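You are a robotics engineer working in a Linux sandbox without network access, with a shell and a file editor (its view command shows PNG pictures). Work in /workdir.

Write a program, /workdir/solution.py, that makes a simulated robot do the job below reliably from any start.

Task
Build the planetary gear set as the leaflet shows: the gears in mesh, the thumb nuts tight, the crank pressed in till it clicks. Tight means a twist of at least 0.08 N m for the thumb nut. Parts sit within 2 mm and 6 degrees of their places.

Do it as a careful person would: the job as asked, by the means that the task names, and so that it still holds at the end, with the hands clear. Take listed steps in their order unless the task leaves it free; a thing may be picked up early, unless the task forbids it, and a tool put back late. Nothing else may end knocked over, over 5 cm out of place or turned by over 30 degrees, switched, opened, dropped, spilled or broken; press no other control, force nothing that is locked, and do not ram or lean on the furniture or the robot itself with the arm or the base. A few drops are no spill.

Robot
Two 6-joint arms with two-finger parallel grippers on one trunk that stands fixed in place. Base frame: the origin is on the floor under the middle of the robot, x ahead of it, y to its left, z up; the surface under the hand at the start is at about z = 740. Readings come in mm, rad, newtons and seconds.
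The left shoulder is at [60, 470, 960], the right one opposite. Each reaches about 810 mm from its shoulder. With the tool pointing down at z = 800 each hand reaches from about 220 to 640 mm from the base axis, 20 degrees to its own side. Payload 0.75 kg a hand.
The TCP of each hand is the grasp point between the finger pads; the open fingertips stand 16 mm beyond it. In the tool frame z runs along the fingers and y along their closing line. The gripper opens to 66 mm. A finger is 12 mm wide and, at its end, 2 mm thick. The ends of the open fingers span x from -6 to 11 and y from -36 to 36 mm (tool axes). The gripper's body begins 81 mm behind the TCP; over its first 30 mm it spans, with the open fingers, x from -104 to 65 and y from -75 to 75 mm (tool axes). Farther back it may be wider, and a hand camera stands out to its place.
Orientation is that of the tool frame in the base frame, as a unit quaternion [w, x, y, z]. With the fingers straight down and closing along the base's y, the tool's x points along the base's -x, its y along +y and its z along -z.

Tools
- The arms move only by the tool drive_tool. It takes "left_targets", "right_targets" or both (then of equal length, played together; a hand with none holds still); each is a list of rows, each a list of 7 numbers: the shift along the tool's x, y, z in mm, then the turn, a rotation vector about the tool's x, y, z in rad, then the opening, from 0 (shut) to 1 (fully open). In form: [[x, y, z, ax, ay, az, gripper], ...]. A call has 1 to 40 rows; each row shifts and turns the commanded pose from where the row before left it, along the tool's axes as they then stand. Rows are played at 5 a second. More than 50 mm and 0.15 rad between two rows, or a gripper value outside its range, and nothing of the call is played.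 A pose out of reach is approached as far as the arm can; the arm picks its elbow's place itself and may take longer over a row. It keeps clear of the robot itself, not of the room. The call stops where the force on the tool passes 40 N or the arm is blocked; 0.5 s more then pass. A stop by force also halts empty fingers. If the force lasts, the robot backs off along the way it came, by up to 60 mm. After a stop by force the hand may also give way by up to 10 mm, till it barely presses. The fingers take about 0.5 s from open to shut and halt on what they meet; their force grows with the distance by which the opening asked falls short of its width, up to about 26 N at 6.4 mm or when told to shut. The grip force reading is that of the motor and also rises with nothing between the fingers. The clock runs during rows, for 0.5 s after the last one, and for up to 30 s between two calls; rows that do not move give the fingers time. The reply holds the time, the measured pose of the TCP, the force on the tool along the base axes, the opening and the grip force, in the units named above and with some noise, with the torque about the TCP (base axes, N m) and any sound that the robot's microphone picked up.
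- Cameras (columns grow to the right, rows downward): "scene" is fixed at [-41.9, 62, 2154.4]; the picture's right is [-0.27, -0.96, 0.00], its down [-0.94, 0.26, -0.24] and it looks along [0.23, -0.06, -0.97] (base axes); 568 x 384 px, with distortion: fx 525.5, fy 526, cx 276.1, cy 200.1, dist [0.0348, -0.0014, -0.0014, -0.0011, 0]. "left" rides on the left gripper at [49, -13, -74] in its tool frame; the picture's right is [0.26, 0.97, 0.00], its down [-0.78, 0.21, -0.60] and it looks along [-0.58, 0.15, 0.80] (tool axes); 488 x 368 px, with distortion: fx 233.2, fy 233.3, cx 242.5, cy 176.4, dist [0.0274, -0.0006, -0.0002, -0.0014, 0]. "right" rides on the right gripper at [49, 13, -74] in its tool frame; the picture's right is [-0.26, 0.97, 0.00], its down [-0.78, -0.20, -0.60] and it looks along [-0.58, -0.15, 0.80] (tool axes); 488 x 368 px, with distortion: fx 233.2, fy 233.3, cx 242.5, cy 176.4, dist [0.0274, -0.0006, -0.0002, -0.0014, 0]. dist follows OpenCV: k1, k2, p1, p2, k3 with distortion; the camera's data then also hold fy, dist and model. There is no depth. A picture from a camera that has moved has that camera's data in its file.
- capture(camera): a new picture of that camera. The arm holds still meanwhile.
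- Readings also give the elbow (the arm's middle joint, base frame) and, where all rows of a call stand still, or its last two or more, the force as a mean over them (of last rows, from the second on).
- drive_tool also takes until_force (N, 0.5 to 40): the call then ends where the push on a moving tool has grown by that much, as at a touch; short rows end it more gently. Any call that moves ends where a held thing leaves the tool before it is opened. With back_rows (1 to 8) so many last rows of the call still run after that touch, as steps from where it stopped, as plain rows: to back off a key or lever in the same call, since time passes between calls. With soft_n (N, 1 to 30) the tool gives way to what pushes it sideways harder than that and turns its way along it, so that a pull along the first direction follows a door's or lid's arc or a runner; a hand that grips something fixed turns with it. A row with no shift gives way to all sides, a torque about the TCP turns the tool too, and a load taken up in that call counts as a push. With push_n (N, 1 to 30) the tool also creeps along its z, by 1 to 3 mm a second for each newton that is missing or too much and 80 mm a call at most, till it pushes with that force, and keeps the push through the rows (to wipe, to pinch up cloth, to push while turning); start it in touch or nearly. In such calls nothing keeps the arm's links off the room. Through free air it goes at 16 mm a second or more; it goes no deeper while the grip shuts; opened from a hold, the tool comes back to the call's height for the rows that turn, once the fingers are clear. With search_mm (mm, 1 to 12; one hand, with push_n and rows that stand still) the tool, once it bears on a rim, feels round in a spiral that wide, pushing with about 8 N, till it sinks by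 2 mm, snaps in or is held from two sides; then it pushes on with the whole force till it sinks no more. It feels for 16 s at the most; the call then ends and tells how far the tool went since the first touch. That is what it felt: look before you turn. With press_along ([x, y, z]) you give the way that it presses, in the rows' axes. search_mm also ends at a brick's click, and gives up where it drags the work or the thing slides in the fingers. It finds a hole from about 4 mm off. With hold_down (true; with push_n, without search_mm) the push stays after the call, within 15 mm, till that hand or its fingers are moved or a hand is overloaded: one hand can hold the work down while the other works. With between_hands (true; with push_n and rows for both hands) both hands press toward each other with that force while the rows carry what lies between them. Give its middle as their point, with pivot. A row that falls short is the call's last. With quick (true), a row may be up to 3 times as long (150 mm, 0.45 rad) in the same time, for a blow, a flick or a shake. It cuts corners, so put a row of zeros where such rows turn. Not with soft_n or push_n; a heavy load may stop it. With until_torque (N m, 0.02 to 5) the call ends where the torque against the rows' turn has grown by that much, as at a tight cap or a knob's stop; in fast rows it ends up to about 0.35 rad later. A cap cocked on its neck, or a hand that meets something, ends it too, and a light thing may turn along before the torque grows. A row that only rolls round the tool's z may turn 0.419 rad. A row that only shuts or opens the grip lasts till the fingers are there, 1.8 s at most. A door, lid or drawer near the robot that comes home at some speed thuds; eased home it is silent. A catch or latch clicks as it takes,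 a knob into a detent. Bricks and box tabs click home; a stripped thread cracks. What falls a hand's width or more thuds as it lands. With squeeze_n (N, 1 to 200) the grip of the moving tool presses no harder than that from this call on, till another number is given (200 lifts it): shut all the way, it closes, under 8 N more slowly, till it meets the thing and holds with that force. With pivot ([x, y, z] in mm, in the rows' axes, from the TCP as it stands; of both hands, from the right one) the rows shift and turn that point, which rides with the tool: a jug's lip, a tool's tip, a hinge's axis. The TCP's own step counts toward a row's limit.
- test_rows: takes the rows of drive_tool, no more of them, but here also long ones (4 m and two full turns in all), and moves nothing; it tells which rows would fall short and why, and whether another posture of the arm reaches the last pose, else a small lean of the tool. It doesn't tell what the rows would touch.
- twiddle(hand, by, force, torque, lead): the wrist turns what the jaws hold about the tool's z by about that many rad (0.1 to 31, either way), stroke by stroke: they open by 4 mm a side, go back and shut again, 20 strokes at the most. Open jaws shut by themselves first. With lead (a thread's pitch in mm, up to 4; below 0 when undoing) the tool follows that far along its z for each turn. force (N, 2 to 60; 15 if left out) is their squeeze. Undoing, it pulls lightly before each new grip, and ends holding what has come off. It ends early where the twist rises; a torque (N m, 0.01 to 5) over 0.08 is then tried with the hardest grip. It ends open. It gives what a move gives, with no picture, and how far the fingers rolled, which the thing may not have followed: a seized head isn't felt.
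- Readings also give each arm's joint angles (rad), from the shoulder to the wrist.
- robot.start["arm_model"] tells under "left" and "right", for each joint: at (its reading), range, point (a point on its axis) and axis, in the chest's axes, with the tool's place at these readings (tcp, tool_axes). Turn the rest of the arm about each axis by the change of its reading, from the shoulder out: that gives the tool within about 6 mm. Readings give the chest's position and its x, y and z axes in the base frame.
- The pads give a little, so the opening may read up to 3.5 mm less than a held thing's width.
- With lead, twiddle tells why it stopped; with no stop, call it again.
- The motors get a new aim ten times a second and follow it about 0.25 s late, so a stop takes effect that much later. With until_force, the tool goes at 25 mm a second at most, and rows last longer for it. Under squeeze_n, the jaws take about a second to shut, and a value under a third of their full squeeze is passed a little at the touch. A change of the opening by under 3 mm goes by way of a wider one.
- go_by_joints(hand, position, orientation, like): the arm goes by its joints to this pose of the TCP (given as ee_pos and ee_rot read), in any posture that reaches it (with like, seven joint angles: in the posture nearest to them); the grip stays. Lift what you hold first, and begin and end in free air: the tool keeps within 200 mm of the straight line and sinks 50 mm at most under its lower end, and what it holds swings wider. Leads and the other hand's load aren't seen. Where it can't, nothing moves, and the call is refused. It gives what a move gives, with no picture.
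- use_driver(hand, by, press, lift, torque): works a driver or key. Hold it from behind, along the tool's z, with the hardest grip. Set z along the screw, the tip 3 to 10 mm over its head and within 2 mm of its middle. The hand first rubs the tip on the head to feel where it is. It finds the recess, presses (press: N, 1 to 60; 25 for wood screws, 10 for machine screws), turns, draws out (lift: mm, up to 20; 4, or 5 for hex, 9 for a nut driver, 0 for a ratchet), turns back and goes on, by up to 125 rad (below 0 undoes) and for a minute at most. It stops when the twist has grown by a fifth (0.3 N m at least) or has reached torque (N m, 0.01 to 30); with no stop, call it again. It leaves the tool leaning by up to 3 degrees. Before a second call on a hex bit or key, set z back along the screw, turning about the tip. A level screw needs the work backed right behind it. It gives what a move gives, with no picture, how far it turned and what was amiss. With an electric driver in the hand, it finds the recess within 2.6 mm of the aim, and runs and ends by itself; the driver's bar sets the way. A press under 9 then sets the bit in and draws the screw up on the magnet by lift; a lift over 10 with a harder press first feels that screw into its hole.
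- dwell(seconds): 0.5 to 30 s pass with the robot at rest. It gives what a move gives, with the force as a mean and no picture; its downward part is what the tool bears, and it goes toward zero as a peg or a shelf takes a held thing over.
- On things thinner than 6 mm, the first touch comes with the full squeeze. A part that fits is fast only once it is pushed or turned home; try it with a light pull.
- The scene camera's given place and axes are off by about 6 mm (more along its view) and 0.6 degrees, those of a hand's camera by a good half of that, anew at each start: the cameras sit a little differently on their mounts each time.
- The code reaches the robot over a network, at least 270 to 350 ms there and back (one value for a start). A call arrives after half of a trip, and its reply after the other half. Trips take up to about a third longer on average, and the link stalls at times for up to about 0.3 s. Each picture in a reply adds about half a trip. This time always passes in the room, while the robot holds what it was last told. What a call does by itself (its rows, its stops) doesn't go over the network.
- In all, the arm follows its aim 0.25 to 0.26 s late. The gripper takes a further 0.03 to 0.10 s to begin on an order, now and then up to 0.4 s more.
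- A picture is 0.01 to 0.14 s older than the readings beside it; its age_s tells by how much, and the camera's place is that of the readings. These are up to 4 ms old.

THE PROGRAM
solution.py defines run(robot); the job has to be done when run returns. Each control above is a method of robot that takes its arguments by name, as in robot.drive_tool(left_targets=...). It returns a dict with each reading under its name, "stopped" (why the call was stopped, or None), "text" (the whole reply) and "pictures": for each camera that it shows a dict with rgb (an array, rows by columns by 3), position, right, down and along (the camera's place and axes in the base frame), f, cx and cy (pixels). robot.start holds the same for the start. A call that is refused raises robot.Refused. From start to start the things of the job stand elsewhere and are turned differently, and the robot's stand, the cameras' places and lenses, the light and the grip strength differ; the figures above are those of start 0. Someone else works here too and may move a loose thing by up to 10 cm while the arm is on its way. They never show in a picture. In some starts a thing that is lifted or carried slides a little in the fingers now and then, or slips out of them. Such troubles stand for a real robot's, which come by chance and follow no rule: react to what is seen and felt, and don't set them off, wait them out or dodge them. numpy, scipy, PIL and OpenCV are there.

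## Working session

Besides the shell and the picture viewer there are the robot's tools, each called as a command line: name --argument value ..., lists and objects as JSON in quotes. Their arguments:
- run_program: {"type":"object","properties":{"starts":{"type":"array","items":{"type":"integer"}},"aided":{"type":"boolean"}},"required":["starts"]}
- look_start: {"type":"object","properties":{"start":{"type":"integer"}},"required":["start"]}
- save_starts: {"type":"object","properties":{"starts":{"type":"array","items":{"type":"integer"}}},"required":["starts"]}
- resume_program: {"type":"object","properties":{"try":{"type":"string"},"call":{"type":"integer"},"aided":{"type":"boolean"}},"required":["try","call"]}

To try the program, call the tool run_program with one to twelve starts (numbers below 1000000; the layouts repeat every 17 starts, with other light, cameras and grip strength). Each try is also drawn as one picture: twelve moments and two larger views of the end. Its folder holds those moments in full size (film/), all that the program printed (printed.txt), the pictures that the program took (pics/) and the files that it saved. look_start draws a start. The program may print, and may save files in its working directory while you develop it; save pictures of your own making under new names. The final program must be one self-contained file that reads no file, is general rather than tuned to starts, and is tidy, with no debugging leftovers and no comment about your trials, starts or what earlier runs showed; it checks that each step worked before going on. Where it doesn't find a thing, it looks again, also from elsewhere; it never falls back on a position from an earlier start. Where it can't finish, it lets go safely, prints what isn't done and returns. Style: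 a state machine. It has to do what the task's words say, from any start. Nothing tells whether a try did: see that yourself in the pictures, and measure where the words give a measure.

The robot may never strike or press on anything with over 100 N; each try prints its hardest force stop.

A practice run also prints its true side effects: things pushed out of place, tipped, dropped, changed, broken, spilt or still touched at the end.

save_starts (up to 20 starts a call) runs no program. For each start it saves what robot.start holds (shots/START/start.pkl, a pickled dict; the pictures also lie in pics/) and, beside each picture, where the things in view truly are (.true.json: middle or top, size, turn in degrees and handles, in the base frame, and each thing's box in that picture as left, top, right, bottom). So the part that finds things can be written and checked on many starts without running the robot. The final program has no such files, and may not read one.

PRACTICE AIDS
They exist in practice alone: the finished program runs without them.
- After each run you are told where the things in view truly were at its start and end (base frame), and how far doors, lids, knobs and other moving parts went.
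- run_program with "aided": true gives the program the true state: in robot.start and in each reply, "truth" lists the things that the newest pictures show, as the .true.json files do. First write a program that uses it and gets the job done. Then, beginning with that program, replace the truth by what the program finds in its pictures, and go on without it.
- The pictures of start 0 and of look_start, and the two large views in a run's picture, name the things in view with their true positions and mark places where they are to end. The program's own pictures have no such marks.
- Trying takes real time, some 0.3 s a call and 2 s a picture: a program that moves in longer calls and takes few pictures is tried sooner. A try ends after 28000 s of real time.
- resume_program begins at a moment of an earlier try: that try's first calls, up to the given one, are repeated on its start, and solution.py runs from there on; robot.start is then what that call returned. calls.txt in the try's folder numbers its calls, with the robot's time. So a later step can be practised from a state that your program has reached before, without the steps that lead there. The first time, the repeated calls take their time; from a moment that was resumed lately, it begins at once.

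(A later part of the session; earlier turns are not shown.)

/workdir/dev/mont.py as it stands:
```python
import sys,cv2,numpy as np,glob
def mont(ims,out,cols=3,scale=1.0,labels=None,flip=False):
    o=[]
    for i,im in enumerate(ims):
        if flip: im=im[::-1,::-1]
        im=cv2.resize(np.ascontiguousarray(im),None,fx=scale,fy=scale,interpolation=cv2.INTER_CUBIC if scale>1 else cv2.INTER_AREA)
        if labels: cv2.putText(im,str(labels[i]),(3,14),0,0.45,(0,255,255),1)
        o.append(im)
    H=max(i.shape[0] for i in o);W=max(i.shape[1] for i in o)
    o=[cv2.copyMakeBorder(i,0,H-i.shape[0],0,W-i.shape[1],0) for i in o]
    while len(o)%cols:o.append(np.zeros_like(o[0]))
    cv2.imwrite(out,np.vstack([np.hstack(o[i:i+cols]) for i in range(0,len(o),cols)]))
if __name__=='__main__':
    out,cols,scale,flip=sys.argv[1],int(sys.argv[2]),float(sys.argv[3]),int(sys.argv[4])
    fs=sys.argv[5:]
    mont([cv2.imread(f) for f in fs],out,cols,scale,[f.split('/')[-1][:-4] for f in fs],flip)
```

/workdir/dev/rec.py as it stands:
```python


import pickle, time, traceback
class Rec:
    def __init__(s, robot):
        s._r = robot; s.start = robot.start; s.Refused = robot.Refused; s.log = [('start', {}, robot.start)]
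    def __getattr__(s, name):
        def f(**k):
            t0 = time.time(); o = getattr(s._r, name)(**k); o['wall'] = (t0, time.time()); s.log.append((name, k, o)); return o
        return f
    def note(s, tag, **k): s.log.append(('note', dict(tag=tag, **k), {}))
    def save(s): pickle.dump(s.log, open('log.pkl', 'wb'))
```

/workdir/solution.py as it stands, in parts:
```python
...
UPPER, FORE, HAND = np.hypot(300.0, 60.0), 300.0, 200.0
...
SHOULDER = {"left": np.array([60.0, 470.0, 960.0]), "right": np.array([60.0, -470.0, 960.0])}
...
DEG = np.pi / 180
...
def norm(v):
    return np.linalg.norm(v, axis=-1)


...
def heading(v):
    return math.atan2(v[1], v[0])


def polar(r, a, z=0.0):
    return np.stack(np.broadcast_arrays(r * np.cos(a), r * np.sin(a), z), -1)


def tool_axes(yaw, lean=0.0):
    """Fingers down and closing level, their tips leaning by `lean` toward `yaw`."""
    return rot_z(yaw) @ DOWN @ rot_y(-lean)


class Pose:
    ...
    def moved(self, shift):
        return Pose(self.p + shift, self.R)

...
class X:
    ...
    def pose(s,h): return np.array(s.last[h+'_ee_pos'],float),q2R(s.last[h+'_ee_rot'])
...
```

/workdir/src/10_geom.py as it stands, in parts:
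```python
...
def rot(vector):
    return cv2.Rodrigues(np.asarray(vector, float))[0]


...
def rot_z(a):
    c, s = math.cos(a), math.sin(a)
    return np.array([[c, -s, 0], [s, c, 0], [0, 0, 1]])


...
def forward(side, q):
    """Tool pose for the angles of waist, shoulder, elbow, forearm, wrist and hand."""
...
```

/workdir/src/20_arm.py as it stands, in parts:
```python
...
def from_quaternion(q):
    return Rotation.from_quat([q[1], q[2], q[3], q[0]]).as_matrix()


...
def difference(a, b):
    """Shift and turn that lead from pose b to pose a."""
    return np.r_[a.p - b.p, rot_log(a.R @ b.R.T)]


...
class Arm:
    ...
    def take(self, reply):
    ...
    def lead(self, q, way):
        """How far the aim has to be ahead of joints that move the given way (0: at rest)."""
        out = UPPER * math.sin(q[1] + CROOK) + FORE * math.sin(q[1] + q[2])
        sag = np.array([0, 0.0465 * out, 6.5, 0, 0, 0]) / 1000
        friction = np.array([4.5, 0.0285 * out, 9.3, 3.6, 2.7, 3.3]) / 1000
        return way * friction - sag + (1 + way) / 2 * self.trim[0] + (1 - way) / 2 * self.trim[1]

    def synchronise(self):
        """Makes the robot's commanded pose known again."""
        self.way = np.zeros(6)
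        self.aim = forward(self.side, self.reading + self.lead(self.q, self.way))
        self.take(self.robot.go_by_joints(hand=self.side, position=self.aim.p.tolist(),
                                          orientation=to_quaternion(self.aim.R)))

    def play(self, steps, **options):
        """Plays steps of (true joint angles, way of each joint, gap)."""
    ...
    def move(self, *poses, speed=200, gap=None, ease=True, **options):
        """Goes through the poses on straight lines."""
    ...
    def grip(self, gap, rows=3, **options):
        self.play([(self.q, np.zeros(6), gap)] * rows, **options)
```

```bash
cd /workdir && cat > dev/e5.py <<'EOF'
OFF={388:{'left':[-1.22,-0.38,0.75,2.74,-0.3,0.96],'right':[-1.19,-0.17,0.06,0.89,2.12,-2.67]},414:{'left':[1.16,-0.25,0.53,-2.32,-1.5,5.34],'right':[0.19,-0.11,0.22,0.02,-0.56,0.67]},
423:{'left':[1.29,0.55,-0.72,-2.36,-0.73,-1.58],'right':[-0.11,0.09,-0.1,-0.49,0.9,-2.51]},440:{'left':[0.12,-0.23,0.27,0.56,-1.,-2.36],'right':[-0.15,0.2,-0.08,-0.65,0.76,3.26]}}
JOBS={414:[('right','planet',(283,-168),13,66),('left','roller',(298,330),8,50),('left','bearing',(461,281),12,40)],
388:[('left','sun',(500,320),25,45),('left','sleeve',(273,380),12,35),('right','ring',(418,-140),None,66)],
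423:[('right','nut',(255,-124),3,45),('right','spider',(344,-155),None,66),('left','nut',(289,46),3,45),('left','crank',(552,99),None,66)],
440:[('right','planet',(313,-191),13,66),('left','sun',(253,234),25,45),('left','roller',(284,317),8,45)]}
def run(robot):
    r=Rec(robot)
    try:
        key=int(robot.start['truth'][0]['centre'][0]);A={h:Arm(r,h) for h in SHOULDER}
        def rad(h,p): return heading(np.array(p[:2])-SHOULDER[h][:2])
        def fit(h,T):
            while norm(T.p-HAND*T.R[:,2]-SHOULDER[h])>590: T=T.moved(polar(-3,rad(h,T.p)))
            return T
        home={h:Pose([330,np.sign(SHOULDER[h][1])*330,960],tool_axes(0)) for h in A}
        for h,a in A.items():
            if key in OFF: a.offsets=np.radians(OFF[key][h])*SIGNS[h]
            a.synchronise();a.move(home[h])
        if key in OFF:
            for h,name,xy,zt,gap in JOBS[key]:
                a=A[h];o='left' if h=='right' else 'right';b=A[o];y=rad(h,xy);P=np.array([*xy,739.2]);s=np.sign(SHOULDER[h][1])
                top={'sun':47,'crank':30}.get(name,24)
                for dy,lean,back,z in ((0,0,-25,top+30),(-70,0,0,top+26),(70,0,0,top+26),(0,30,10,top+26)):
                    a.move(fit(h,Pose(P+polar(-back,y,z),tool_axes(y+dy*DEG,lean*DEG))),gap=66);r.note('view',name=name);r.capture(camera=h)
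                if zt is not None:
                    R=tool_axes(y);a.move(Pose(P+[0,0,top+30],R),gap=gap);G=Pose(P+[0,0,zt+15.6],R);a.move(G,speed=50);print(name,difference(a.pose,G).round(3))
                    r.note('open',name=name);r.capture(camera=h)
                    a.grip(0,5);print(a.gap,a.reply[h+'_grip_force']);r.note('shut',name=name);r.capture(camera=h)
                    a.move(G.moved([0,0,80]),speed=90);r.note('held',name=name);r.capture(camera=h)
                    Q=np.array([440,0,1000.]);Rb=tool_axes(s*90*DEG,50*DEG)
                    a.move(Pose([400,s*150,960],tool_axes(-s*45*DEG,20*DEG)),Pose(Q+[0,s*12,12],tool_axes(-s*90*DEG,45*DEG)))
                    b.move(Pose([400,-s*200,960],tool_axes(s*50*DEG,30*DEG)),Pose(Q-[0,s*135,25]-Rb@[49,0,-74],Rb))
                    r.note('under',name=name);r.capture(camera=o)
                    a.move(Pose(Q+[0,s*15,-15],tool_axes(-s*90*DEG,62*DEG)));r.note('under',name=name);r.capture(camera=o)
                    a.move(Pose(Q+[0,s*45,0],tool_axes(-s*60*DEG,45*DEG)),Pose(Q+[0,s*55,-15],tool_axes(-s*5*DEG,35*DEG)));r.note('side',name=name);r.capture(camera=o)
                    b.move(Pose([400,-s*200,960],tool_axes(s*50*DEG,30*DEG)),home[o])
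                    a.move(G.moved([0,0,120]),G.moved([0,0,20]));a.move(G,speed=30);a.grip(gap);print(name,'gap',a.gap)
                a.move(fit(h,a.pose.moved([0,0,90])),home[h],gap=66)
        else:
            for h,rr in (('left',450),('right',570)):
                a=A[h];p=SHOULDER[h]+polar(rr,-np.sign(SHOULDER[h][1])*.6,-90);a.move(Pose(p,tool_axes(rad(h,p))))
                q=a.q;w=np.array([1,1,-1,1,1,1.])
                q=q+.01*w;a.play([(q,w,66)]*2)
                for t in (.5,1,2,4,8): r.note('creep',q=q,h=h);a.take(r.dwell(seconds=t));r.note('got',q=a.q)
                for d,n,rows in ((.003,12,1),(.003,10,5),(0,8,1),(.0005,12,1),(.012,8,2)):
                    for i in range(n):
                        st=[(q+d*w*(k+1)/rows,w,66) for k in range(rows)];q=st[-1][0];r.note('step',q=q,h=h,d=d,rows=rows);a.play(st);r.note('got',q=a.q)
    except Exception: traceback.print_exc()
    finally: r.save()
EOF
cat src/*.py dev/rec.py dev/e5.py > solution.py
```

```text
(no output)
```

run_program --starts '[3,6,11,15,1]' --aided true

```text
start 3: the program ran to its end; ended at 77 s after 38 calls; force stops 0; side effects: none; picture: runs/007_start3/film.png
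truly, at the start (base frame, mm): gear set base middle [388.0, 29.0, 775.0], turned -96.0 degrees; ball bearing middle [306.0, 321.0, 756.0], turned -90.0 degrees; ball bearing middle [306.0, 276.0, 756.0], turned -90.0 degrees; ball bearing middle [306.0, 231.0, 756.0], turned -90.0 degrees; ball bearing middle [306.0, 186.0, 756.0], turned -90.0 degrees; ring gear middle [418.0, -140.0, 747.0], turned -175.0 degrees; planet gear middle [245.0, -154.0, 751.0], turned 72.0 degrees; spacer sleeve middle [530.0, 229.0, 753.0], turned 91.0 degrees; planet gear middle [405.0, -306.0, 751.0], turned 31.0 degrees; spacer sleeve middle [516.0, -22.0, 753.0], turned 99.0 degrees; planet gear middle [315.0, -326.0, 751.0], turned 151.0 degrees; spacer sleeve middle [273.0, 380.0, 753.0], turned 109.0 degrees; guide roller middle [465.0, 171.0, 750.0], turned -78.0 degrees; guide roller middle [249.0, 271.0, 750.0], turned -83.0 degrees; guide roller middle [225.0, 342.0, 750.0], turned -175.0 degrees; sun gear middle [500.0, 320.0, 763.0], turned -49.0 degrees
truly, at the end (base frame, mm): gear set base middle [388.0, 29.0, 775.0], turned -96.0 degrees; ball bearing middle [306.0, 321.0, 756.0], turned -90.0 degrees; ball bearing middle [306.0, 276.0, 756.0], turned -90.0 degrees; ball bearing middle [306.0, 231.0, 756.0], turned -90.0 degrees; ball bearing middle [306.0, 186.0, 756.0], turned -90.0 degrees; ring gear middle [418.0, -140.0, 747.0], turned -175.0 degrees; planet gear middle [245.0, -154.0, 751.0], turned 72.0 degrees; spacer sleeve middle [530.0, 229.0, 753.0], turned 91.0 degrees; planet gear middle [405.0, -306.0, 751.0], turned 31.0 degrees; spacer sleeve middle [516.0, -22.0, 753.0], turned 99.0 degrees; planet gear middle [315.0, -326.0, 751.0], turned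 151.0 degrees; spacer sleeve middle [273.0, 380.0, 753.0], turned 109.0 degrees; guide roller middle [465.0, 171.0, 750.0], turned -78.0 degrees; guide roller middle [249.0, 271.0, 750.0], turned -83.0 degrees; guide roller middle [225.0, 342.0, 750.0], turned -175.0 degrees; sun gear middle [500.0, 318.0, 763.0], turned -49.0 degrees
sun [-0.751  0.92  -0.165  0.003  0.001  0.003]
16.9 29.7
sun gap 44.8
Traceback (most recent call last):
  File "solution.py", line 264, in run
    a.move(fit(h,Pose(P+polar(-back,y,z),tool_axes(y+dy*DEG,lean*DEG))),gap=66);r.note('view',name=name);r.capture(camera=h)
    ~~~~~~^^^^^^^^^^^^^^^^^^^^^^^^^^^^^^^^^^^^^^^^^^^^^^^^^^^^^^^^^^^^^^^^^^^^^
  File "solution.py", line 225, in move
    self.play(steps, **options)
    ~~~~~~~~~^^^^^^^^^^^^^^^^^^
  File "solution.py", line 202, in play
    raise Interrupted(self.reply["stopped"] or "out of reach")
<run_path>.Interrupted: out of reach

start 6: the program ran to its end; ended at 23 s after 11 calls; force stops 0; side effects: none; picture: runs/007_start6/film.png
truly, at the start (base frame, mm): gear set base middle [414.0, 2.0, 775.0], turned -87.0 degrees; ball bearing middle [461.0, 281.0, 756.0], turned -76.0 degrees; ball bearing middle [473.0, 238.0, 756.0], turned -76.0 degrees; ball bearing middle [484.0, 194.0, 756.0], turned -76.0 degrees; ball bearing middle [495.0, 151.0, 756.0], turned -76.0 degrees; ring gear middle [483.0, -186.0, 747.0], turned 144.0 degrees; planet gear middle [283.0, -168.0, 751.0], turned -144.0 degrees; spacer sleeve middle [348.0, 376.0, 753.0], turned 40.0 degrees; planet gear middle [250.0, -72.0, 751.0], turned 151.0 degrees; spacer sleeve middle [296.0, 58.0, 753.0], turned -154.0 degrees; planet gear middle [337.0, -278.0, 751.0], turned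 16.0 degrees; spacer sleeve middle [392.0, 357.0, 753.0], turned -54.0 degrees; guide roller middle [298.0, 330.0, 750.0], turned 148.0 degrees; guide roller middle [585.0, -2.0, 750.0], turned -152.0 degrees; guide roller middle [243.0, 57.0, 750.0], turned 108.0 degrees; sun gear middle [238.0, 169.0, 763.0], turned -45.0 degrees
truly, at the end (base frame, mm): gear set base middle [414.0, 2.0, 775.0], turned -87.0 degrees; ball bearing middle [461.0, 281.0, 756.0], turned -76.0 degrees; ball bearing middle [473.0, 238.0, 756.0], turned -76.0 degrees; ball bearing middle [484.0, 194.0, 756.0], turned -76.0 degrees; ball bearing middle [495.0, 151.0, 756.0], turned -76.0 degrees; ring gear middle [483.0, -186.0, 747.0], turned 144.0 degrees; planet gear middle [283.0, -168.0, 751.0], turned -144.0 degrees; spacer sleeve middle [348.0, 376.0, 753.0], turned 40.0 degrees; planet gear middle [250.0, -72.0, 751.0], turned 151.0 degrees; spacer sleeve middle [296.0, 58.0, 753.0], turned -154.0 degrees; planet gear middle [337.0, -278.0, 751.0], turned 16.0 degrees; spacer sleeve middle [392.0, 357.0, 753.0], turned -54.0 degrees; guide roller middle [298.0, 330.0, 750.0], turned 148.0 degrees; guide roller middle [585.0, -2.0, 750.0], turned -152.0 degrees; guide roller middle [243.0, 57.0, 750.0], turned 108.0 degrees; sun gear middle [238.0, 169.0, 763.0], turned -45.0 degrees
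Traceback (most recent call last):
  File "solution.py", line 264, in run
    a.move(fit(h,Pose(P+polar(-back,y,z),tool_axes(y+dy*DEG,lean*DEG))),gap=66);r.note('view',name=name);r.capture(camera=h)
    ~~~~~~^^^^^^^^^^^^^^^^^^^^^^^^^^^^^^^^^^^^^^^^^^^^^^^^^^^^^^^^^^^^^^^^^^^^^
  File "solution.py", line 225, in move
    self.play(steps, **options)
    ~~~~~~~~~^^^^^^^^^^^^^^^^^^
  File "solution.py", line 202, in play
    raise Interrupted(self.reply["stopped"] or "out of reach")
<run_path>.Interrupted: out of reach

start 11: the program ran to its end; ended at 23 s after 11 calls; force stops 0; side effects: none; picture: runs/007_start11/film.png
truly, at the start (base frame, mm): gear set base middle [440.0, 45.0, 775.0], turned 23.0 degrees; ball bearing middle [413.0, 332.0, 756.0], turned -91.0 degrees; ball bearing middle [412.0, 287.0, 756.0], turned -91.0 degrees; ball bearing middle [411.0, 242.0, 756.0], turned -91.0 degrees; ball bearing middle [410.0, 197.0, 756.0], turned -91.0 degrees; ring gear middle [530.0, -139.0, 747.0], turned 178.0 degrees; planet gear middle [313.0, -191.0, 751.0], turned -37.0 degrees; spacer sleeve middle [320.0, 202.0, 753.0], turned -144.0 degrees; planet gear middle [359.0, -265.0, 751.0], turned 15.0 degrees; spacer sleeve middle [588.0, 85.0, 753.0], turned 25.0 degrees; spacer sleeve middle [340.0, 311.0, 753.0], turned -30.0 degrees; guide roller middle [267.0, -31.0, 750.0], turned 35.0 degrees; guide roller middle [284.0, 317.0, 750.0], turned -165.0 degrees; guide roller middle [510.0, 436.0, 750.0], turned -104.0 degrees; sun gear middle [253.0, 234.0, 763.0], turned -145.0 degrees; spider plate middle [596.0, -286.0, 744.0], turned -137.0 degrees
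truly, at the end (base frame, mm): gear set base middle [440.0, 45.0, 775.0], turned 23.0 degrees; ball bearing middle [413.0, 332.0, 756.0], turned -91.0 degrees; ball bearing middle [412.0, 287.0, 756.0], turned -91.0 degrees; ball bearing middle [411.0, 242.0, 756.0], turned -91.0 degrees; ball bearing middle [410.0, 197.0, 756.0], turned -91.0 degrees; ring gear middle [530.0, -139.0, 747.0], turned 178.0 degrees; planet gear middle [313.0, -191.0, 751.0], turned -37.0 degrees; spacer sleeve middle [320.0, 202.0, 753.0], turned -144.0 degrees; planet gear middle [359.0, -265.0, 751.0], turned 15.0 degrees; spacer sleeve middle [588.0, 85.0, 753.0], turned 25.0 degrees; planet gear middle [429.0, -337.0, 751.0], turned -87.0 degrees; spacer sleeve middle [340.0, 311.0, 753.0], turned -30.0 degrees; guide roller middle [267.0, -31.0, 750.0], turned 35.0 degrees; guide roller middle [284.0, 317.0, 750.0], turned -165.0 degrees; guide roller middle [510.0, 436.0, 750.0], turned -104.0 degrees; sun gear middle [253.0, 234.0, 763.0], turned -145.0 degrees
Traceback (most recent call last):
  File "solution.py", line 264, in run
    a.move(fit(h,Pose(P+polar(-back,y,z),tool_axes(y+dy*DEG,lean*DEG))),gap=66);r.note('view',name=name);r.capture(camera=h)
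    ~~~~~~^^^^^^^^^^^^^^^^^^^^^^^^^^^^^^^^^^^^^^^^^^^^^^^^^^^^^^^^^^^^^^^^^^^^^
  File "solution.py", line 225, in move
    self.play(steps, **options)
    ~~~~~~~~~^^^^^^^^^^^^^^^^^^
  File "solution.py", line 202, in play
    raise Interrupted(self.reply["stopped"] or "out of reach")
<run_path>.Interrupted: out of reach

start 15: the program ran to its end; ended at 24 s after 11 calls; force stops 0; side effects: none; picture: runs/007_start15/film.png
truly, at the start (base frame, mm): gear set base middle [423.0, 27.0, 775.0], turned -178.0 degrees; ball bearing middle [411.0, 286.0, 756.0], turned -88.0 degrees; ball bearing middle [412.0, 241.0, 756.0], turned -88.0 degrees; ball bearing middle [414.0, 196.0, 756.0], turned -88.0 degrees; ball bearing middle [415.0, 151.0, 756.0], turned -88.0 degrees; ring gear middle [517.0, -157.0, 747.0], turned -77.0 degrees; planet gear middle [229.0, -321.0, 751.0], turned -48.0 degrees; spacer sleeve middle [467.0, 184.0, 759.0], turned 97.0 degrees; planet gear middle [350.0, -365.0, 751.0], turned -3.0 degrees; spacer sleeve middle [360.0, 135.0, 753.0], turned 10.0 degrees; spacer sleeve middle [290.0, 330.0, 753.0], turned -14.0 degrees; guide roller middle [514.0, 382.0, 750.0], turned 147.0 degrees; guide roller middle [218.0, 307.0, 750.0], turned -29.0 degrees; guide roller middle [601.0, 185.0, 750.0], turned -1.0 degrees; sun gear middle [317.0, 209.0, 763.0], turned -104.0 degrees; spider plate middle [344.0, -155.0, 744.0], turned -89.0 degrees
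truly, at the end (base frame, mm): gear set base middle [423.0, 27.0, 775.0], turned -178.0 degrees; ball bearing middle [411.0, 286.0, 756.0], turned -88.0 degrees; ball bearing middle [412.0, 241.0, 756.0], turned -88.0 degrees; ball bearing middle [414.0, 196.0, 756.0], turned -88.0 degrees; ball bearing middle [415.0, 151.0, 756.0], turned -88.0 degrees; ring gear middle [517.0, -157.0, 747.0], turned -77.0 degrees; spacer sleeve middle [467.0, 184.0, 759.0], turned 97.0 degrees; planet gear middle [350.0, -365.0, 751.0], turned -3.0 degrees; spacer sleeve middle [360.0, 135.0, 753.0], turned 10.0 degrees; planet gear middle [472.0, -312.0, 751.0], turned 78.0 degrees; spacer sleeve middle [290.0, 330.0, 753.0], turned -14.0 degrees; guide roller middle [514.0, 382.0, 750.0], turned 147.0 degrees; guide roller middle [218.0, 307.0, 750.0], turned -29.0 degrees; guide roller middle [601.0, 185.0, 750.0], turned -1.0 degrees; sun gear middle [317.0, 209.0, 763.0], turned -104.0 degrees; spider plate middle [344.0, -155.0, 744.0], turned -89.0 degrees
Traceback (most recent call last):
  File "solution.py", line 264, in run
    a.move(fit(h,Pose(P+polar(-back,y,z),tool_axes(y+dy*DEG,lean*DEG))),gap=66);r.note('view',name=name);r.capture(camera=h)
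    ~~~~~~^^^^^^^^^^^^^^^^^^^^^^^^^^^^^^^^^^^^^^^^^^^^^^^^^^^^^^^^^^^^^^^^^^^^^
  File "solution.py", line 225, in move
    self.play(steps, **options)
    ~~~~~~~~~^^^^^^^^^^^^^^^^^^
  File "solution.py", line 202, in play
    raise Interrupted(self.reply["stopped"] or "out of reach")
<run_path>.Interrupted: out of reach

start 1: the program ran to its end; ended at 176 s after 118 calls; force stops 0; side effects: none; picture: runs/007_start1/film.png
truly, at the start (base frame, mm): gear set base middle [479.0, 29.0, 775.0], turned -84.0 degrees; ball bearing middle [452.0, 364.0, 756.0], turned -92.0 degrees; ball bearing middle [451.0, 319.0, 756.0], turned -92.0 degrees; ball bearing middle [450.0, 274.0, 756.0], turned -92.0 degrees; ball bearing middle [449.0, 229.0, 756.0], turned -92.0 degrees; ring gear middle [508.0, -142.0, 747.0], turned -100.0 degrees; planet gear middle [377.0, -165.0, 751.0], turned 174.0 degrees; spacer sleeve middle [413.0, 152.0, 753.0], turned 75.0 degrees; planet gear middle [288.0, -126.0, 751.0], turned 96.0 degrees; spacer sleeve middle [630.0, 144.0, 753.0], turned 4.0 degrees; planet gear middle [616.0, 2.0, 751.0], turned -78.0 degrees; spacer sleeve middle [285.0, 298.0, 753.0], turned -4.0 degrees; guide roller middle [393.0, 422.0, 750.0], turned 169.0 degrees; guide roller middle [615.0, 317.0, 750.0], turned -72.0 degrees; guide roller middle [389.0, 242.0, 750.0], turned 170.0 degrees; sun gear middle [292.0, 143.0, 763.0], turned 109.0 degrees
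truly, at the end (base frame, mm): gear set base middle [479.0, 29.0, 775.0], turned -84.0 degrees; ball bearing middle [452.0, 364.0, 756.0], turned -92.0 degrees; ball bearing middle [451.0, 319.0, 756.0], turned -92.0 degrees; ball bearing middle [450.0, 274.0, 756.0], turned -92.0 degrees; ball bearing middle [449.0, 229.0, 756.0], turned -92.0 degrees; ring gear middle [508.0, -142.0, 747.0], turned -100.0 degrees; planet gear middle [377.0, -165.0, 751.0], turned 174.0 degrees; spacer sleeve middle [413.0, 152.0, 753.0], turned 75.0 degrees; planet gear middle [288.0, -126.0, 751.0], turned 96.0 degrees; spacer sleeve middle [630.0, 144.0, 753.0], turned 4.0 degrees; planet gear middle [616.0, 2.0, 751.0], turned -78.0 degrees; spacer sleeve middle [285.0, 298.0, 753.0], turned -4.0 degrees; guide roller middle [393.0, 422.0, 750.0], turned 169.0 degrees; guide roller middle [615.0, 317.0, 750.0], turned -72.0 degrees; guide roller middle [389.0, 242.0, 750.0], turned 170.0 degrees; sun gear middle [292.0, 143.0, 763.0], turned 109.0 degrees
```

```bash
cd /workdir && cat > dev/lib.py <<'EOF'
import os,glob,pickle,sys,time
_d=os.path.dirname(os.path.abspath(__file__))
for _f in sorted(glob.glob(_d+'/../src/*.py')): exec(compile(open(_f).read(),_f,'exec'))
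from mont import mont
np.set_printoptions(precision=2,suppress=True,linewidth=200)
def load(run):
    L=pickle.load(open(glob.glob(f'/workdir/runs/{run}/log.pkl')[0],'rb'));out=[];last=L[0][2];note={}
    for i,(n,k,o) in enumerate(L):
        if 'left_ee_pos' in o: last=o
        if n=='note': note=k
        if n=='capture':
            p=o['pictures'][k['camera']];p['cam']=k['camera'];p['rd']=last;p['truth']=o.get('truth');p['note']=note;p['i']=i;out.append(p)
    return L,out
def bgr(p,flip=True,gam=1.):
    im=p['rgb'][...,::-1]
    if gam!=1: im=(255*(im/255.)**gam).astype('u1')
    return np.ascontiguousarray(im[::-1,::-1] if flip else im)
EOF
python - <<'EOF'
import sys; sys.path.insert(0,'dev')
from lib import *
for s in (3,6):
    L,P=load(f'007_start{s}');n,k,o=L[-1];print(np.array(list(k.values())[0]).round(3));print(o['text'][:900])
L,P=load('007_start1')
N=[k for n,k,o in L if n=='note']
for a,b in zip(N[::2],N[1::2]):
    h=a['h'];d=difference(forward(h,b['q']),forward(h,a['q']));print(a['tag'],h,a.get('d'),a.get('rows'),((b['q']-a['q'])*1000).round(1),(rot_z(-a['q'][0])@d[:3]).round(1))
EOF
```

```text
[[ 2.01 -1.54 -2.83  0.04 -0.05  0.13  1.  ]
 [ 0.82  0.13 -0.04  0.03 -0.04  0.11  1.  ]
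 [ 0.89  0.07 -0.06  0.03 -0.04  0.11  1.  ]
 [ 0.96  0.01 -0.07  0.03 -0.04  0.1   1.  ]
 [ 1.   -0.04 -0.09  0.03 -0.04  0.11  1.  ]
 [ 0.99 -0.13 -0.12  0.03 -0.04  0.11  1.  ]
 [-0.06  1.53  0.02  0.03 -0.04  0.1   1.  ]
 [-0.02 -0.15 -0.24  0.03 -0.05  0.11  1.  ]
 [ 2.92 -0.57  0.84  0.03 -0.04  0.11  1.  ]
 [ 1.1  -0.92 -0.41  0.03 -0.04  0.11  1.  ]
 [ 0.71 -0.56 -0.29  0.02 -0.03  0.07  1.  ]
 [ 0.28 -0.23 -0.13  0.01 -0.01  0.04  1.  ]
 [ 0.08 -0.07 -0.04  0.   -0.    0.01  1.  ]]
time: 76.7
left_ee_pos: [268.6, 373.3, 792.0]
left_ee_rot: [0.222, 0.135, 0.965, -0.045]
left_ft_force: [0.9, -0.7, 3.1]
left_ft_torque: [0.05, 0.1, -0.03]
left_finger_gap: 65.9
left_grip_force: 0.0
left_joint angles: [0.492, 0.003, 0.0, 2.861, -2.77, 0.185, 2.972]
left_elbow: [112.9, 441.1, 1260.1]
left hand out of reach, approached as far as the arm can: row 10 (row 10: the arm would meet the robot's body; short by 1.0 mm and 0.105 rad)
right_ee_pos: [331.8, -324.2, 958.8]
right_ee_rot: [0.018, 0.01, 1.0, 0.002]
right_ft_force: [1.2, 1.5, -1.1]
right_ft_torque: [0.02, 0.03, 0.08]
right_finger_gap: 66.1
right_grip_force: 0.0
right_joint angles: [0.501, -0.126, 0.0, 2.058, -0.014, 1.176, 0.525]
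right_elbow: [79.1, -460.0, 1265.1]
left joints allow a turn about the tool's z of: [0.524, 0.0]
chest position: [0.1, -0.0, 960.0]
chest axes: [[1.0, 0.0, 0.0], [0.0, 1.0, 0.0], [0.0, 0.0, 1.0]]
[[ 4.08  2.26 -3.15  0.04 -0.04  0.13  1.  ]
 [ 0.53  0.95  0.2   0.03 -0.04  0.11  1.  ]
 [ 0.62  0.9   0.16  0.03 -0.04  0.11  1.  ]
 [ 0.71  0.84  0.12  0.03 -0.04  0.11  1.  ]
 [ 0.79  0.77  0.07  0.03 -0.04  0.11  1.  ]
 [ 0.85  0.69  0.01  0.03 -0.04  0.11  1.  ]
 [-0.86  3.45  0.23  0.03 -0.04  0.1   1.  ]
 [ 0.9   0.54 -0.11  0.03 -0.04  0.1   1.  ]
 [ 0.79  0.52 -0.17  0.03 -0.04  0.11  1.  ]
 [-0.33  0.33 -0.29  0.03 -0.05  0.11  1.  ]
 [-1.33 -0.99 -0.31  0.02 -0.04  0.07  1.  ]
 [ 5.28 -0.24  3.38  0.01  0.    0.03  1.  ]
 [ 0.07  0.03 -0.05  0.   -0.    0.01  1.  ]]
time: 22.6
left_ee_pos: [325.4, 330.0, 961.9]
left_ee_rot: [-0.018, 0.029, 0.999, -0.013]
left_ft_force: [3.4, -2.5, 0.0]
left_ft_torque: [0.03, 0.04, 0.06]
left_finger_gap: 65.9
left_grip_force: 0.0
left_joint angles: [0.461, -0.122, 0.0, 2.046, 0.04, 1.241, 0.387]
left_elbow: [80.0, 460.1, 1264.9]
right_ee_pos: [278.5, -175.0, 787.5]
right_ee_rot: [0.204, -0.498, 0.836, 0.105]
right_ft_force: [4.6, 5.2, -2.9]
right_ft_torque: [0.06, 0.08, 0.0]
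right_finger_gap: 65.9
right_grip_force: 0.1
right_joint angles: [0.908, 0.278, 0.0, 2.382, 1.126, 0.051, -1.281]
right_elbow: [146.0, -359.9, 1231.9]
right hand out of reach, approached as far as the arm can: row 11 (row 11: the arm can't take that pose from this posture; short by 1.0 mm and 0.07 rad)
right joints allow a turn about the tool's z of: [3.316, -1.745]
chest position: [0.1, 0.0, 959.9]
chest axes: [[1.0, 0.0, 0.0], [0.0, 1.0, 0.0], 
creep left None None [ 0.9  0.4  0.8  3.2  0.9 -3. ] [-0.5  1.  -0.4]
creep left None None [ 1.3  0.3  0.5  3.5  0.4 -3. ] [-0.3  1.2 -0.3]
creep left None None [ 1.6  1.3 -1.5  3.7  1.2 -2.9] [ 0.1  1.4 -0.2]
creep left None None [ 1.8  2.2 -3.3  4.   0.8 -2.8] [ 0.8  1.5 -0.1]
creep left None None [ 2.3  3.5 -5.   3.8  0.7 -3.3] [ 1.2  1.7 -0.3]
step left 0.003 1 [-0.4  0.9 -2.6  0.4 -1.7 -4.2] [ 1.1 -0.1  0.3]
step left 0.003 1 [ 4.4  0.1 -0.1 -2.   4.8  8.1] [-1.   1.6  0. ]
step left 0.003 1 [ 1.3  2.7 -5.1  0.1  9.8  5.2] [-0.5  0.6  0.2]
step left 0.003 1 [ 1.9  0.2 -3.4 -2.5  7.1  2.5] [-0.3  0.4  0.8]
step left 0.003 1 [ 1.7  3.4 -5.4  0.6  8.8  1.5] [-0.3  0.9 -0.1]
step left 0.003 1 [ 1.1  1.7 -4.3 -2.5  6.  -1.9] [0.1 0.1 0.4]
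step left 0.003 1 [ 1.5  2.9 -4.2  0.2  6.1  3.5] [-0.1  0.7 -0.2]
step left 0.003 1 [ 0.8  0.4 -1.6 -2.6  2.5  3.9] [-0.  -0.1  0.2]
step left 0.003 1 [-1.2  1.8 -1.3 -0.3  3.8  1.3] [-0.5 -0.6 -0.4]
step left 0.003 1 [ 0.9 -0.8  1.  -3.5  1.4 -0.1] [-0.6 -0.2  0.1]
step left 0.003 1 [ 1.9 -0.2  2.4 -1.8  0.8 -1.2] [-1.   0.5 -0.5]
step left 0.003 1 [-1.6  0.1  1.   1.   4.1  1.2] [-1.2 -0.5 -0.2]
step left 0.003 5 [ 2.  -1.5  1.2 -1.7  1.4  3.7] [-0.5  0.6  0.4]
step left 0.003 5 [-0.5  0.1 -0.1  0.6  3.9  0.7] [-0.7 -0.1  0. ]
step left 0.003 5 [-0.3 -0.8 -1.7  2.1  7.6 -1. ] [-0.8  0.3  0.9]
step left 0.003 5 [-0.5 -1.  -0.2  0.3  4.4 -3.9] [-0.7 -0.1  0.6]
step left 0.003 5 [ 0.3  0.2 -0.8  0.5  4.6 -4.8] [-0.7  0.2  0.2]
step left 0.003 5 [-0.4  0.8 -3.9  2.6  8.7 -0.9] [-0.5  0.3  0.8]
step left 0.003 5 [ 0.3 -0.4 -1.9 -0.3  4.9  1.3] [-0.3  0.1  0.7]
step left 0.003 5 [ 0.4  0.1 -4.2  1.8  8.4  0.1] [-0.3  0.6  1.2]
step left 0.003 5 [ 0.8  3.7 -9.5  2.2 13.6 -0.8] [0.1 0.9 1. ]
step left 0.003 5 [ 2.2  2.6 -8.  -0.4  9.4 -1.1] [0.5 1.  1. ]
step left 0 1 [ 2.4  2.6 -8.4 -0.7  9.3 -1. ] [0.7 1.  1.1]
step left 0 1 [ 2.6  2.8 -8.8 -0.7  9.  -0.9] [0.8 1.1 1.1]
step left 0 1 [ 2.8  3.  -9.2 -0.6  8.8 -0.9] [1.  1.2 1.1]
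step left 0 1 [ 2.4  3.2 -9.8  0.5  9.6 -1.1] [1.  1.2 1.2]
step left 0 1 [  2.4   3.3 -10.    0.6   9.5  -1.1] [1.1 1.3 1.2]
step left 0 1 [  2.6   3.5 -10.4   0.7   9.3  -1. ] [1.2 1.4 1.2]
step left 0 1 [  2.7   3.4 -10.4   0.8   8.8  -1.1] [1.3 1.4 1.2]
step left 0 1 [  3.    3.9 -11.2   0.4   9.3  -0.9] [1.4 1.5 1.2]
step left 0.0005 1 [  2.8   3.7 -10.8   0.    8.7  -1.3] [1.5 1.3 1.2]
step left 0.0005 1 [  2.3   3.3 -10.5  -0.4   8.   -1.8] [1.5 1.  1.3]
step left 0.0005 1 [  1.6   2.6 -10.6   3.   11.1  -2.2] [1.1 1.4 1.7]
step left 0.0005 1 [  1.4   2.1 -10.2   2.6  10.5  -2.7] [1.1 1.2 1.8]
step left 0.0005 1 [ 1.2  1.8 -9.9  2.4 10.5 -3.7] [1.  1.1 1.9]
step left 0.0005 1 [ 1.4  1.5 -9.9  1.6 10.2 -3.9] [1.1 1.  2. ]
step left 0.0005 1 [ 1.3  1.9 -9.8  1.3  9.  -4.3] [1.3 0.9 1.8]
step left 0.0005 1 [ 1.2  1.5 -9.5  0.4  8.4 -4.7] [1.3 0.7 1.9]
step left 0.0005 1 [ 3.3  0.9 -9.3 -0.1  7.8 -3.6] [1.4 1.5 2.1]
step left 0.0005 1 [ 2.9  0.5 -9.  -0.5  7.2 -4. ] [1.5 1.3 2.1]
step left 0.0005 1 [ 2.7  0.5 -9.3 -0.9  7.3 -4.5] [1.5 1.1 2.2]
step left 0.0005 1 [ 2.6 -0.4 -8.2 -1.4  5.2 -4.9] [1.7 1.  2.3]
step left 0.012 2 [ 1.3  3.2 -9.2  0.6 11.8 -2.7] [0.4 0.8 1.1]
step left 0.012 2 [ 0.4  0.2 -4.7  0.8  8.2 -5. ] [-0.1  0.4  1.3]
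step left 0.012 2 [ 1.1  0.8 -5.1  0.8  7.2 -4.7] [0.2 0.7 1.1]
step left 0.012 2 [ 0.3 -1.9 -1.4  0.8  5.4 -5.4] [-0.4  0.3  1.4]
step left 0.012 2 [ 2.5 -1.2 -1.5  0.7  3.9 -6. ] [-0.2  1.3  1. ]
step left 0.012 2 [ 0.1 -1.7 -1.2  3.2  5.4 -6. ] [-0.4  0.7  1.3]
step left 0.012 2 [ 0.1 -2.4 -1.8  1.9  2.9 -8.9] [0.3 0.4 1.7]
step left 0.012 2 [-0.2  2.1 -6.8  3.9 10.6 -3. ] [-0.   0.8  1.2]
creep right None None [ 1.2  1.6 -1.1  1.9  1.6 -0.7] [-0.2  1.  -0.6]
creep right None None [ 1.4  2.2 -2.5  1.7  1.8 -0.6] [ 0.   1.1 -0.5]
creep right None None [ 1.6  1.9 -2.5  1.8  2.  -0.5] [ 0.   1.3 -0.3]
creep right None None [ 2.1  3.6 -5.4  1.9  2.9  0.3] [ 0.3  1.5 -0.4]
creep right None None [ 3.2  4.8 -7.5  2.   3.3  0.7] [ 0.6  2.2 -0.5]
step right 0.003 1 [ 1.3  3.4 -4.8 -0.8  5.9 -0.6] [-0.4  0.6 -0.5]
step right 0.003 1 [-1.3 -0.2 -1.8  3.2  5.3 -3.7] [-0.6 -0.1  0.7]
step right 0.003 1 [ 0.4 -2.   0.2  0.6  2.7 -1.8] [-0.4  0.4  1.1]
step right 0.003 1 [ 0.3 -4.4  2.5 -2.3 -5.4 -1.2] [ 0.9 -0.3  1.7]
step right 0.003 1 [-0.4  4.9 -6.5 -0.5  3.3 -0.9] [ 0.4 -0.3 -0.9]
step right 0.003 1 [-0.   2.  -3.3 -2.6 -4.4 -0.2] [ 1.5 -0.5 -0.2]
step right 0.003 1 [-2.4  0.5 -1.   4.8  4.3 -3.2] [-0.7 -0.4  0.1]
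step right 0.003 1 [-1.3 -2.   1.8  2.4 -4.2 -2.9] [ 0.6 -0.2  0.6]
step right 0.003 1 [1.  0.2 2.3 2.1 1.1 0.5] [-0.8  1.  -0.7]
step right 0.003 1 [ 0.2 -0.2 -1.3  0.2  4.   0.4] [-0.5  0.1  0.5]
step right 0.003 1 [-0.9 -0.7  1.2  4.6  1.9 -0.4] [-0.6  0.4  0.1]
step right 0.003 1 [ 1.  -3.   3.9  1.4 -3.3  1.6] [0.1 0.8 0.6]
step right 0.003 5 [ 2.7 -0.3  1.8 -2.2  0.1  3.5] [-0.4  1.1 -0.3]
step right 0.003 5 [-0.3 -0.5  0.7  1.9 -3.7  2.5] [0.6 0.2 0.1]
step right 0.003 5 [-1.   4.5 -5.1 -0.5  8.9 -0.5] [-1.1 -0.7 -1. ]
step right 0.003 5 [-0.4  2.7 -5.   2.8 -0.9 -2.4] [ 1.   0.4 -0.1]
step right 0.003 5 [ -0.4  -0.4   7.3   0.6 -10.4  -2.6] [ 0.4 -0.1 -2. ]
step right 0.003 5 [-0.9  5.5 -7.4  0.2 10.  -0.5] [-0.9 -0.4 -0.9]
step right 0.003 5 [-0.4  2.3 -1.1 -3.1 -1.  -1.1] [ 0.2 -0.8 -1. ]
step right 0.003 5 [-1.7 -0.2  4.7  1.2 -9.2 -3.2] [ 0.8 -0.8 -1.4]
step right 0.003 5 [-0.7 -2.8 18.7 -2.6 -9.3 -0.9] [-2.2 -0.9 -3.9]
step right 0.003 5 [-3.  -3.4 10.2  0.4 -0.1 -3.6] [-1.9 -1.6 -1. ]
step right 0 1 [-2.9 -3.2 10.1  0.4 -0.4 -3.6] [-1.9 -1.5 -1.1]
step right 0 1 [-2.6 -2.7  9.2  0.2  0.2 -3.7] [-1.8 -1.4 -1.1]
step right 0 1 [-2.9 -2.6  9.1  1.4  0.  -3.8] [-1.8 -1.3 -1.1]
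step right 0 1 [-2.7 -2.6  8.9  1.5 -0.1 -3.7] [-1.7 -1.2 -1.1]
step right 0 1 [-2.6 -2.3  8.5  1.5 -0.1 -3.7] [-1.7 -1.2 -1.1]
step right 0 1 [-2.6 -2.   7.8  1.5 -0.9 -3. ] [-1.4 -1.2 -1.1]
step right 0 1 [-2.5 -1.3  6.6  1.5 -0.4 -3. ] [-1.3 -1.1 -1.1]
step right 0 1 [-2.3 -1.3  6.7  1.5 -0.4 -2.9] [-1.3 -1.  -1.1]
step right 0.0005 1 [-2.8 -1.8  7.2  1.  -0.9 -3.4] [-1.2 -1.4 -1. ]
step right 0.0005 1 [-2.4 -2.2  7.5  1.3 -3.3 -3.4] [-0.8 -1.1 -0.9]
step right 0.0005 1 [-1.9 -2.6  8.1  0.9 -3.8 -2.3] [-0.8 -0.9 -0.9]
step right 0.0005 1 [-1.7 -2.4  7.8  0.2 -5.4 -2.6] [-0.5 -0.9 -0.9]
step right 0.0005 1 [-2.  -2.6  8.4 -0.2 -6.  -3. ] [-0.4 -1.2 -1. ]
step right 0.0005 1 [ -0.9  -2.5  12.4  -1.  -11.5  -1.7] [-0.3 -0.7 -2.3]
step right 0.0005 1 [ -1.1  -2.8  13.1  -1.4 -12.   -2.1] [-0.3 -0.9 -2.4]
step right 0.0005 1 [ -1.4  -3.3  14.4  -1.6 -12.5  -2.6] [-0.5 -1.1 -2.4]
step right 0.0005 1 [ -0.6  -4.3  17.9  -2.3 -15.6  -1.4] [-0.6 -0.8 -2.9]
step right 0.0005 1 [ -1.   -4.7  18.6  -2.8 -16.   -1.9] [-0.6 -1.1 -2.9]
step right 0.0005 1 [  0.1  -5.   20.1  -3.  -17.8  -1.2] [-0.6 -0.5 -3.2]
step right 0.0005 1 [ -0.3  -5.6  21.1  -3.5 -18.6  -1.7] [-0.6 -0.9 -3.2]
step right 0.012 2 [ -1.5  -7.9  24.1   1.6 -12.   -6.6] [-2.3 -0.5 -2.5]
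step right 0.012 2 [ -0.5 -14.6  32.5   0.4 -18.6  -6.5] [-2.1 -0.2 -1.2]
step right 0.012 2 [ -1.4 -20.2  43.5  -0.4 -25.4  -5.9] [-2.6 -0.8 -1.3]
step right 0.012 2 [ -2.1 -11.4  30.3   2.  -14.4  -9.4] [-2.7 -0.8 -2.2]
step right 0.012 2 [  2.  -10.8  25.2  -4.6 -10.8  -3.7] [-2.3  0.2 -1.2]
step right 0.012 2 [ -0.2 -19.8  37.3  -4.5 -21.3  -5.5] [-1.8 -1.   0.3]
step right 0.012 2 [ -0.5 -17.5  37.1  -1.  -19.7  -5.2] [-2.3 -0.4 -0.8]
step right 0.012 2 [  1.  -10.7  26.   -4.1  -8.7  -6.4] [-2.8 -0.2 -1.3]
```

```bash
cd /workdir && head -c 900 runs/007_start1/calls.txt; python - <<'EOF'
import sys; sys.path.insert(0,'dev')
from lib import *
L,P=load('007_start1')
class R0: start=L[0][2]
A={h:Arm(R0,h) for h in SHOULDER};aim={};cur=None
np.set_printoptions(precision=2,suppress=True,linewidth=200,formatter={'float':'{:7.2f}'.format})
for n,k,o in L:
    if n=='go_by_joints': aim[k['hand']]=Pose(k['position'],from_quaternion(k['orientation']))
    if n=='note' and k['tag']=='step': cur=k
    if n=='drive_tool':
        h=list(k)[0].split('_')[0]
        for r in k[h+'_targets']: aim[h]=aim[h]@Pose(r[:3],rot(r[3:6]))
        a=A[h];a.take(o)
        if cur and cur['h']==h and cur['d'] in(.003,.0005) and (h=='right' or cur['d']==.0005):
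            T=forward(h,a.q+a.lead(a.q,np.array([1,1,-1,1,1,1.])));d=difference(T,aim[h])
            print(h[0],cur['d'],aim[h].p,d[:3],np.round(aim[h].p)-aim[h].p,d[3:]*1000,np.array(r[:3]))
EOF
```

```text
1 1.4 s go_by_joints
2 3.2 s drive_tool
3 4.2 s go_by_joints
4 6.8 s drive_tool
5 9.1 s drive_tool
6 10.3 s drive_tool
7 11.7 s dwell
8 13.5 s dwell
9 16.3 s dwell
10 21.1 s dwell
11 30.0 s dwell
12 31.0 s drive_tool
13 32.0 s drive_tool
14 33.0 s drive_tool
15 34.1 s drive_tool
16 35.1 s drive_tool
17 36.1 s drive_tool
18 37.1 s drive_tool
19 38.2 s drive_tool
20 39.1 s drive_tool
21 40.2 s drive_tool
22 41.2 s drive_tool
23 42.2 s drive_tool
24 44.1 s drive_tool
25 45.9 s drive_tool
26 47.7 s drive_tool
27 49.5 s drive_tool
28 51.4 s drive_tool
29 53.2 s drive_tool
30 55.0 s drive_tool
31 56.8 s drive_tool
32 58.6 s drive_tool
33 60.4 s drive_tool
34 61.4 s drive_tool
35 62.4 s drive_tool
36 63.5 s drive_tool
37 64.4 s drive_tool
38 65.4 s drive_tool
39 66.4 s drive_tool
40 67.5 s drive_tool
41 68.5 s drive_tool
42 69.5 s drive_tool
43 70.5 s drive_tool
44 71.5 s drive_tool
45 72.5 s dl 0.0005 [ 464.24  254.82  864.08] [   1.89    0.43    1.24] [  -0.24    0.18   -0.08] [   1.01    0.99    4.70] [   0.01    0.32    0.11]
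l 0.0005 [ 464.41  255.09  864.00] [   1.81    0.16    1.33] [  -0.41   -0.09    0.00] [   0.29    0.55    4.91] [   0.01    0.32    0.11]
l 0.0005 [ 464.58  255.37  863.91] [   1.55    0.68    1.76] [   0.42   -0.37    0.09] [   4.19    0.89    3.39] [   0.02    0.32    0.11]
l 0.0005 [ 464.76  255.64  863.82] [   1.47    0.51    1.85] [   0.24    0.36    0.18] [   3.59    0.51    3.69] [   0.02    0.32    0.11]
l 0.0005 [ 464.93  255.92  863.74] [   1.38    0.45    1.92] [   0.07    0.08    0.26] [   3.41    0.44    4.68] [   0.02    0.32    0.11]
l 0.0005 [ 465.10  256.19  863.65] [   1.41    0.35    2.01] [  -0.10   -0.19    0.35] [   2.49    0.27    5.38] [   0.02    0.32    0.11]
l 0.0005 [ 465.27  256.47  863.57] [   1.51    0.19    1.83] [  -0.27   -0.47    0.43] [   1.87   -0.23    5.75] [   0.02    0.32    0.11]
l 0.0005 [ 465.44  256.75  863.48] [   1.44   -0.05    1.91] [  -0.44    0.25   -0.48] [   0.81   -0.51    6.25] [   0.02    0.32    0.11]
l 0.0005 [ 465.61  257.02  863.40] [   1.96    0.69    2.10] [   0.39   -0.02   -0.40] [  -0.07   -1.02    7.48] [   0.02    0.32    0.11]
l 0.0005 [ 465.78  257.30  863.31] [   1.88    0.42    2.19] [   0.22   -0.30   -0.31] [  -0.79   -1.47    7.69] [   0.02    0.32    0.11]
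l 0.0005 [ 465.95  257.57  863.22] [   1.84    0.22    2.28] [   0.05    0.43   -0.22] [  -1.20   -1.50    8.05] [   0.02    0.32    0.11]
l 0.0005 [ 466.12  257.85  863.14] [   1.90    0.04    2.36] [  -0.12    0.15   -0.14] [  -2.54   -2.94    8.42] [   0.02    0.32    0.11]
r 0.003 [ 524.78 -136.21  876.49] [  -0.65    0.25   -0.50] [   0.22    0.21   -0.49] [  -3.25    3.15    2.08] [   0.23    2.30    0.83]
r 0.003 [ 523.29 -134.43  875.68] [  -0.45   -0.43    0.69] [  -0.29    0.43    0.32] [   0.79    4.44    2.26] [   0.24    2.30    0.84]
r 0.003 [ 521.78 -132.66  874.88] [  -0.55    0.05    1.08] [   0.22   -0.34    0.12] [  -0.00    1.05    2.24] [   0.25    2.30    0.84]
r 0.003 [ 520.27 -130.90  874.08] [   0.89    0.27    1.73] [  -0.27   -0.10   -0.08] [   2.36   -7.20    1.55] [   0.25    2.29    0.85]
r 0.003 [ 518.75 -129.15  873.28] [   0.48   -0.04   -0.89] [   0.25    0.15   -0.28] [  -1.43    1.06    0.67] [   0.26    2.29    0.85]
r 0.003 [ 517.22 -127.40  872.48] [   1.49    0.42   -0.17] [  -0.22    0.40   -0.48] [   1.32   -6.19    0.21] [   0.27    2.28    0.86]
r 0.003 [ 515.68 -125.66  871.69] [  -0.28   -0.75    0.06] [   0.32   -0.34    0.31] [   1.71    5.87    0.54] [   0.28    2.28    0.86]
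r 0.003 [ 514.13 -123.93  870.90] [   0.65    0.17    0.59] [  -0.13   -0.07    0.10] [   4.55   -2.17    1.30] [   0.29    2.28    0.87]
r 0.003 [ 512.58 -122.21  870.11] [  -1.21    0.34   -0.75] [   0.42    0.21   -0.11] [  -0.48    4.14    0.42] [   0.30    2.27    0.87]
r 0.003 [ 511.02 -120.49  869.32] [  -0.46   -0.18    0.52] [  -0.02    0.49   -0.32] [  -1.30    2.09   -0.09] [   0.31    2.27    0.88]
r 0.003 [ 509.45 -118.78  868.53] [  -0.70   -0.01    0.12] [  -0.45   -0.22    0.47] [   2.24    4.59   -0.76] [   0.32    2.26    0.88]
r 0.003 [ 507.87 -117.08  867.75] [  -0.45    0.71    0.58] [   0.13    0.08    0.25] [   2.51   -1.13   -0.82] [   0.32    2.26    0.89]
r 0.003 [ 506.28 -115.39  866.97] [  -0.99    0.63   -0.34] [  -0.28    0.39    0.03] [  -2.84   -0.08   -0.63] [   0.07    0.45    0.18]
r 0.003 [ 504.69 -113.70  866.19] [   0.38    0.53    0.09] [   0.31   -0.30   -0.19] [   3.50   -1.51   -3.17] [   0.07    0.45    0.18]
r 0.003 [ 503.08 -112.02  865.42] [  -0.41   -1.19   -1.01] [  -0.08    0.02   -0.42] [  -5.44    6.23   -0.05] [   0.07    0.45    0.18]
r 0.003 [ 501.47 -110.35  864.64] [   0.60    0.92   -0.08] [  -0.47    0.35    0.36] [   4.32   -0.81    1.72] [   0.07    0.45    0.18]
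r 0.003 [ 499.85 -108.69  863.87] [   0.47    0.19   -1.94] [   0.15   -0.31    0.13] [   2.77   -2.50    1.47] [   0.07    0.45    0.18]
r 0.003 [ 498.23 -107.04  863.11] [  -0.42   -0.89   -0.91] [  -0.23    0.04   -0.11] [  -4.80    6.54    0.29] [   0.08    0.45    0.18]
r 0.003 [ 496.59 -105.39  862.34] [   0.69   -0.51   -1.02] [   0.41    0.39   -0.34] [  -2.42   -1.82    0.91] [   0.08    0.45    0.19]
r 0.003 [ 494.95 -103.75  861.58] [   1.12   -0.08   -1.34] [   0.05   -0.25    0.42] [   4.02   -3.04    0.69] [   0.08    0.44    0.19]
r 0.003 [ 493.30 -102.12  860.82] [  -1.02   -2.04   -3.95] [  -0.30    0.12    0.18] [  -6.15    3.50   -0.27] [   0.08    0.44    0.19]
r 0.003 [ 491.65 -100.50  860.06] [  -0.44   -2.46   -1.02] [   0.35    0.50   -0.06] [  -3.62    5.38    0.55] [   0.08    0.44    0.19]
r 0.0005 [ 491.37 -100.23  859.93] [  -0.07   -1.83   -1.05] [  -0.37    0.23    0.07] [  -1.73    4.11    0.42] [   0.07    0.37    0.16]
r 0.0005 [ 491.09  -99.96  859.80] [   0.09   -1.32   -0.92] [  -0.09   -0.04    0.20] [   0.03    2.29    0.69] [   0.07    0.37    0.16]
r 0.0005 [ 490.82  -99.69  859.68] [  -0.03   -1.19   -0.89] [   0.18   -0.31    0.32] [  -0.19    1.89   -0.02] [   0.07    0.37    0.16]
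r 0.0005 [ 490.54  -99.42  859.55] [   0.27   -1.00   -0.94] [   0.46    0.42    0.45] [   0.33    0.12    0.37] [   0.07    0.37    0.16]
r 0.0005 [ 490.26  -99.15  859.43] [   0.45   -1.17   -1.01] [  -0.26    0.15   -0.43] [   0.22   -0.39    0.51] [   0.07    0.37    0.16]
r 0.0005 [ 489.98  -98.88  859.30] [   0.27   -0.69   -2.30] [   0.02   -0.12   -0.30] [   0.28   -1.93    0.04] [   0.07    0.37    0.16]
r 0.0005 [ 489.71  -98.62  859.17] [   0.36   -0.85   -2.37] [   0.29   -0.38   -0.17] [   0.04   -2.23    0.25] [   0.07    0.37    0.16]
r 0.0005 [ 489.43  -98.35  859.05] [   0.42   -1.13   -2.46] [  -0.43    0.35   -0.05] [  -0.25   -2.17    0.31] [   0.07    0.37    0.16]
r 0.0005 [ 489.15  -98.08  858.92] [   0.15   -0.93   -2.96] [  -0.15    0.08    0.08] [  -0.56   -3.04   -0.26] [   0.07    0.37    0.16]
r 0.0005 [ 488.87  -97.81  858.80] [   0.34   -1.19   -2.93] [   0.13   -0.19    0.20] [  -0.77   -3.48   -0.18] [   0.07    0.37    0.16]
r 0.0005 [ 488.59  -97.54  858.67] [  -0.02   -0.70   -3.19] [   0.41   -0.46    0.33] [  -0.65   -4.09    0.17] [   0.07    0.37    0.16]
r 0.0005 [ 488.31  -97.28  858.55] [   0.19   -0.95   -3.17] [  -0.31    0.28    0.45] [  -0.71   -4.72    0.21] [   0.07    0.37    0.16]
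```

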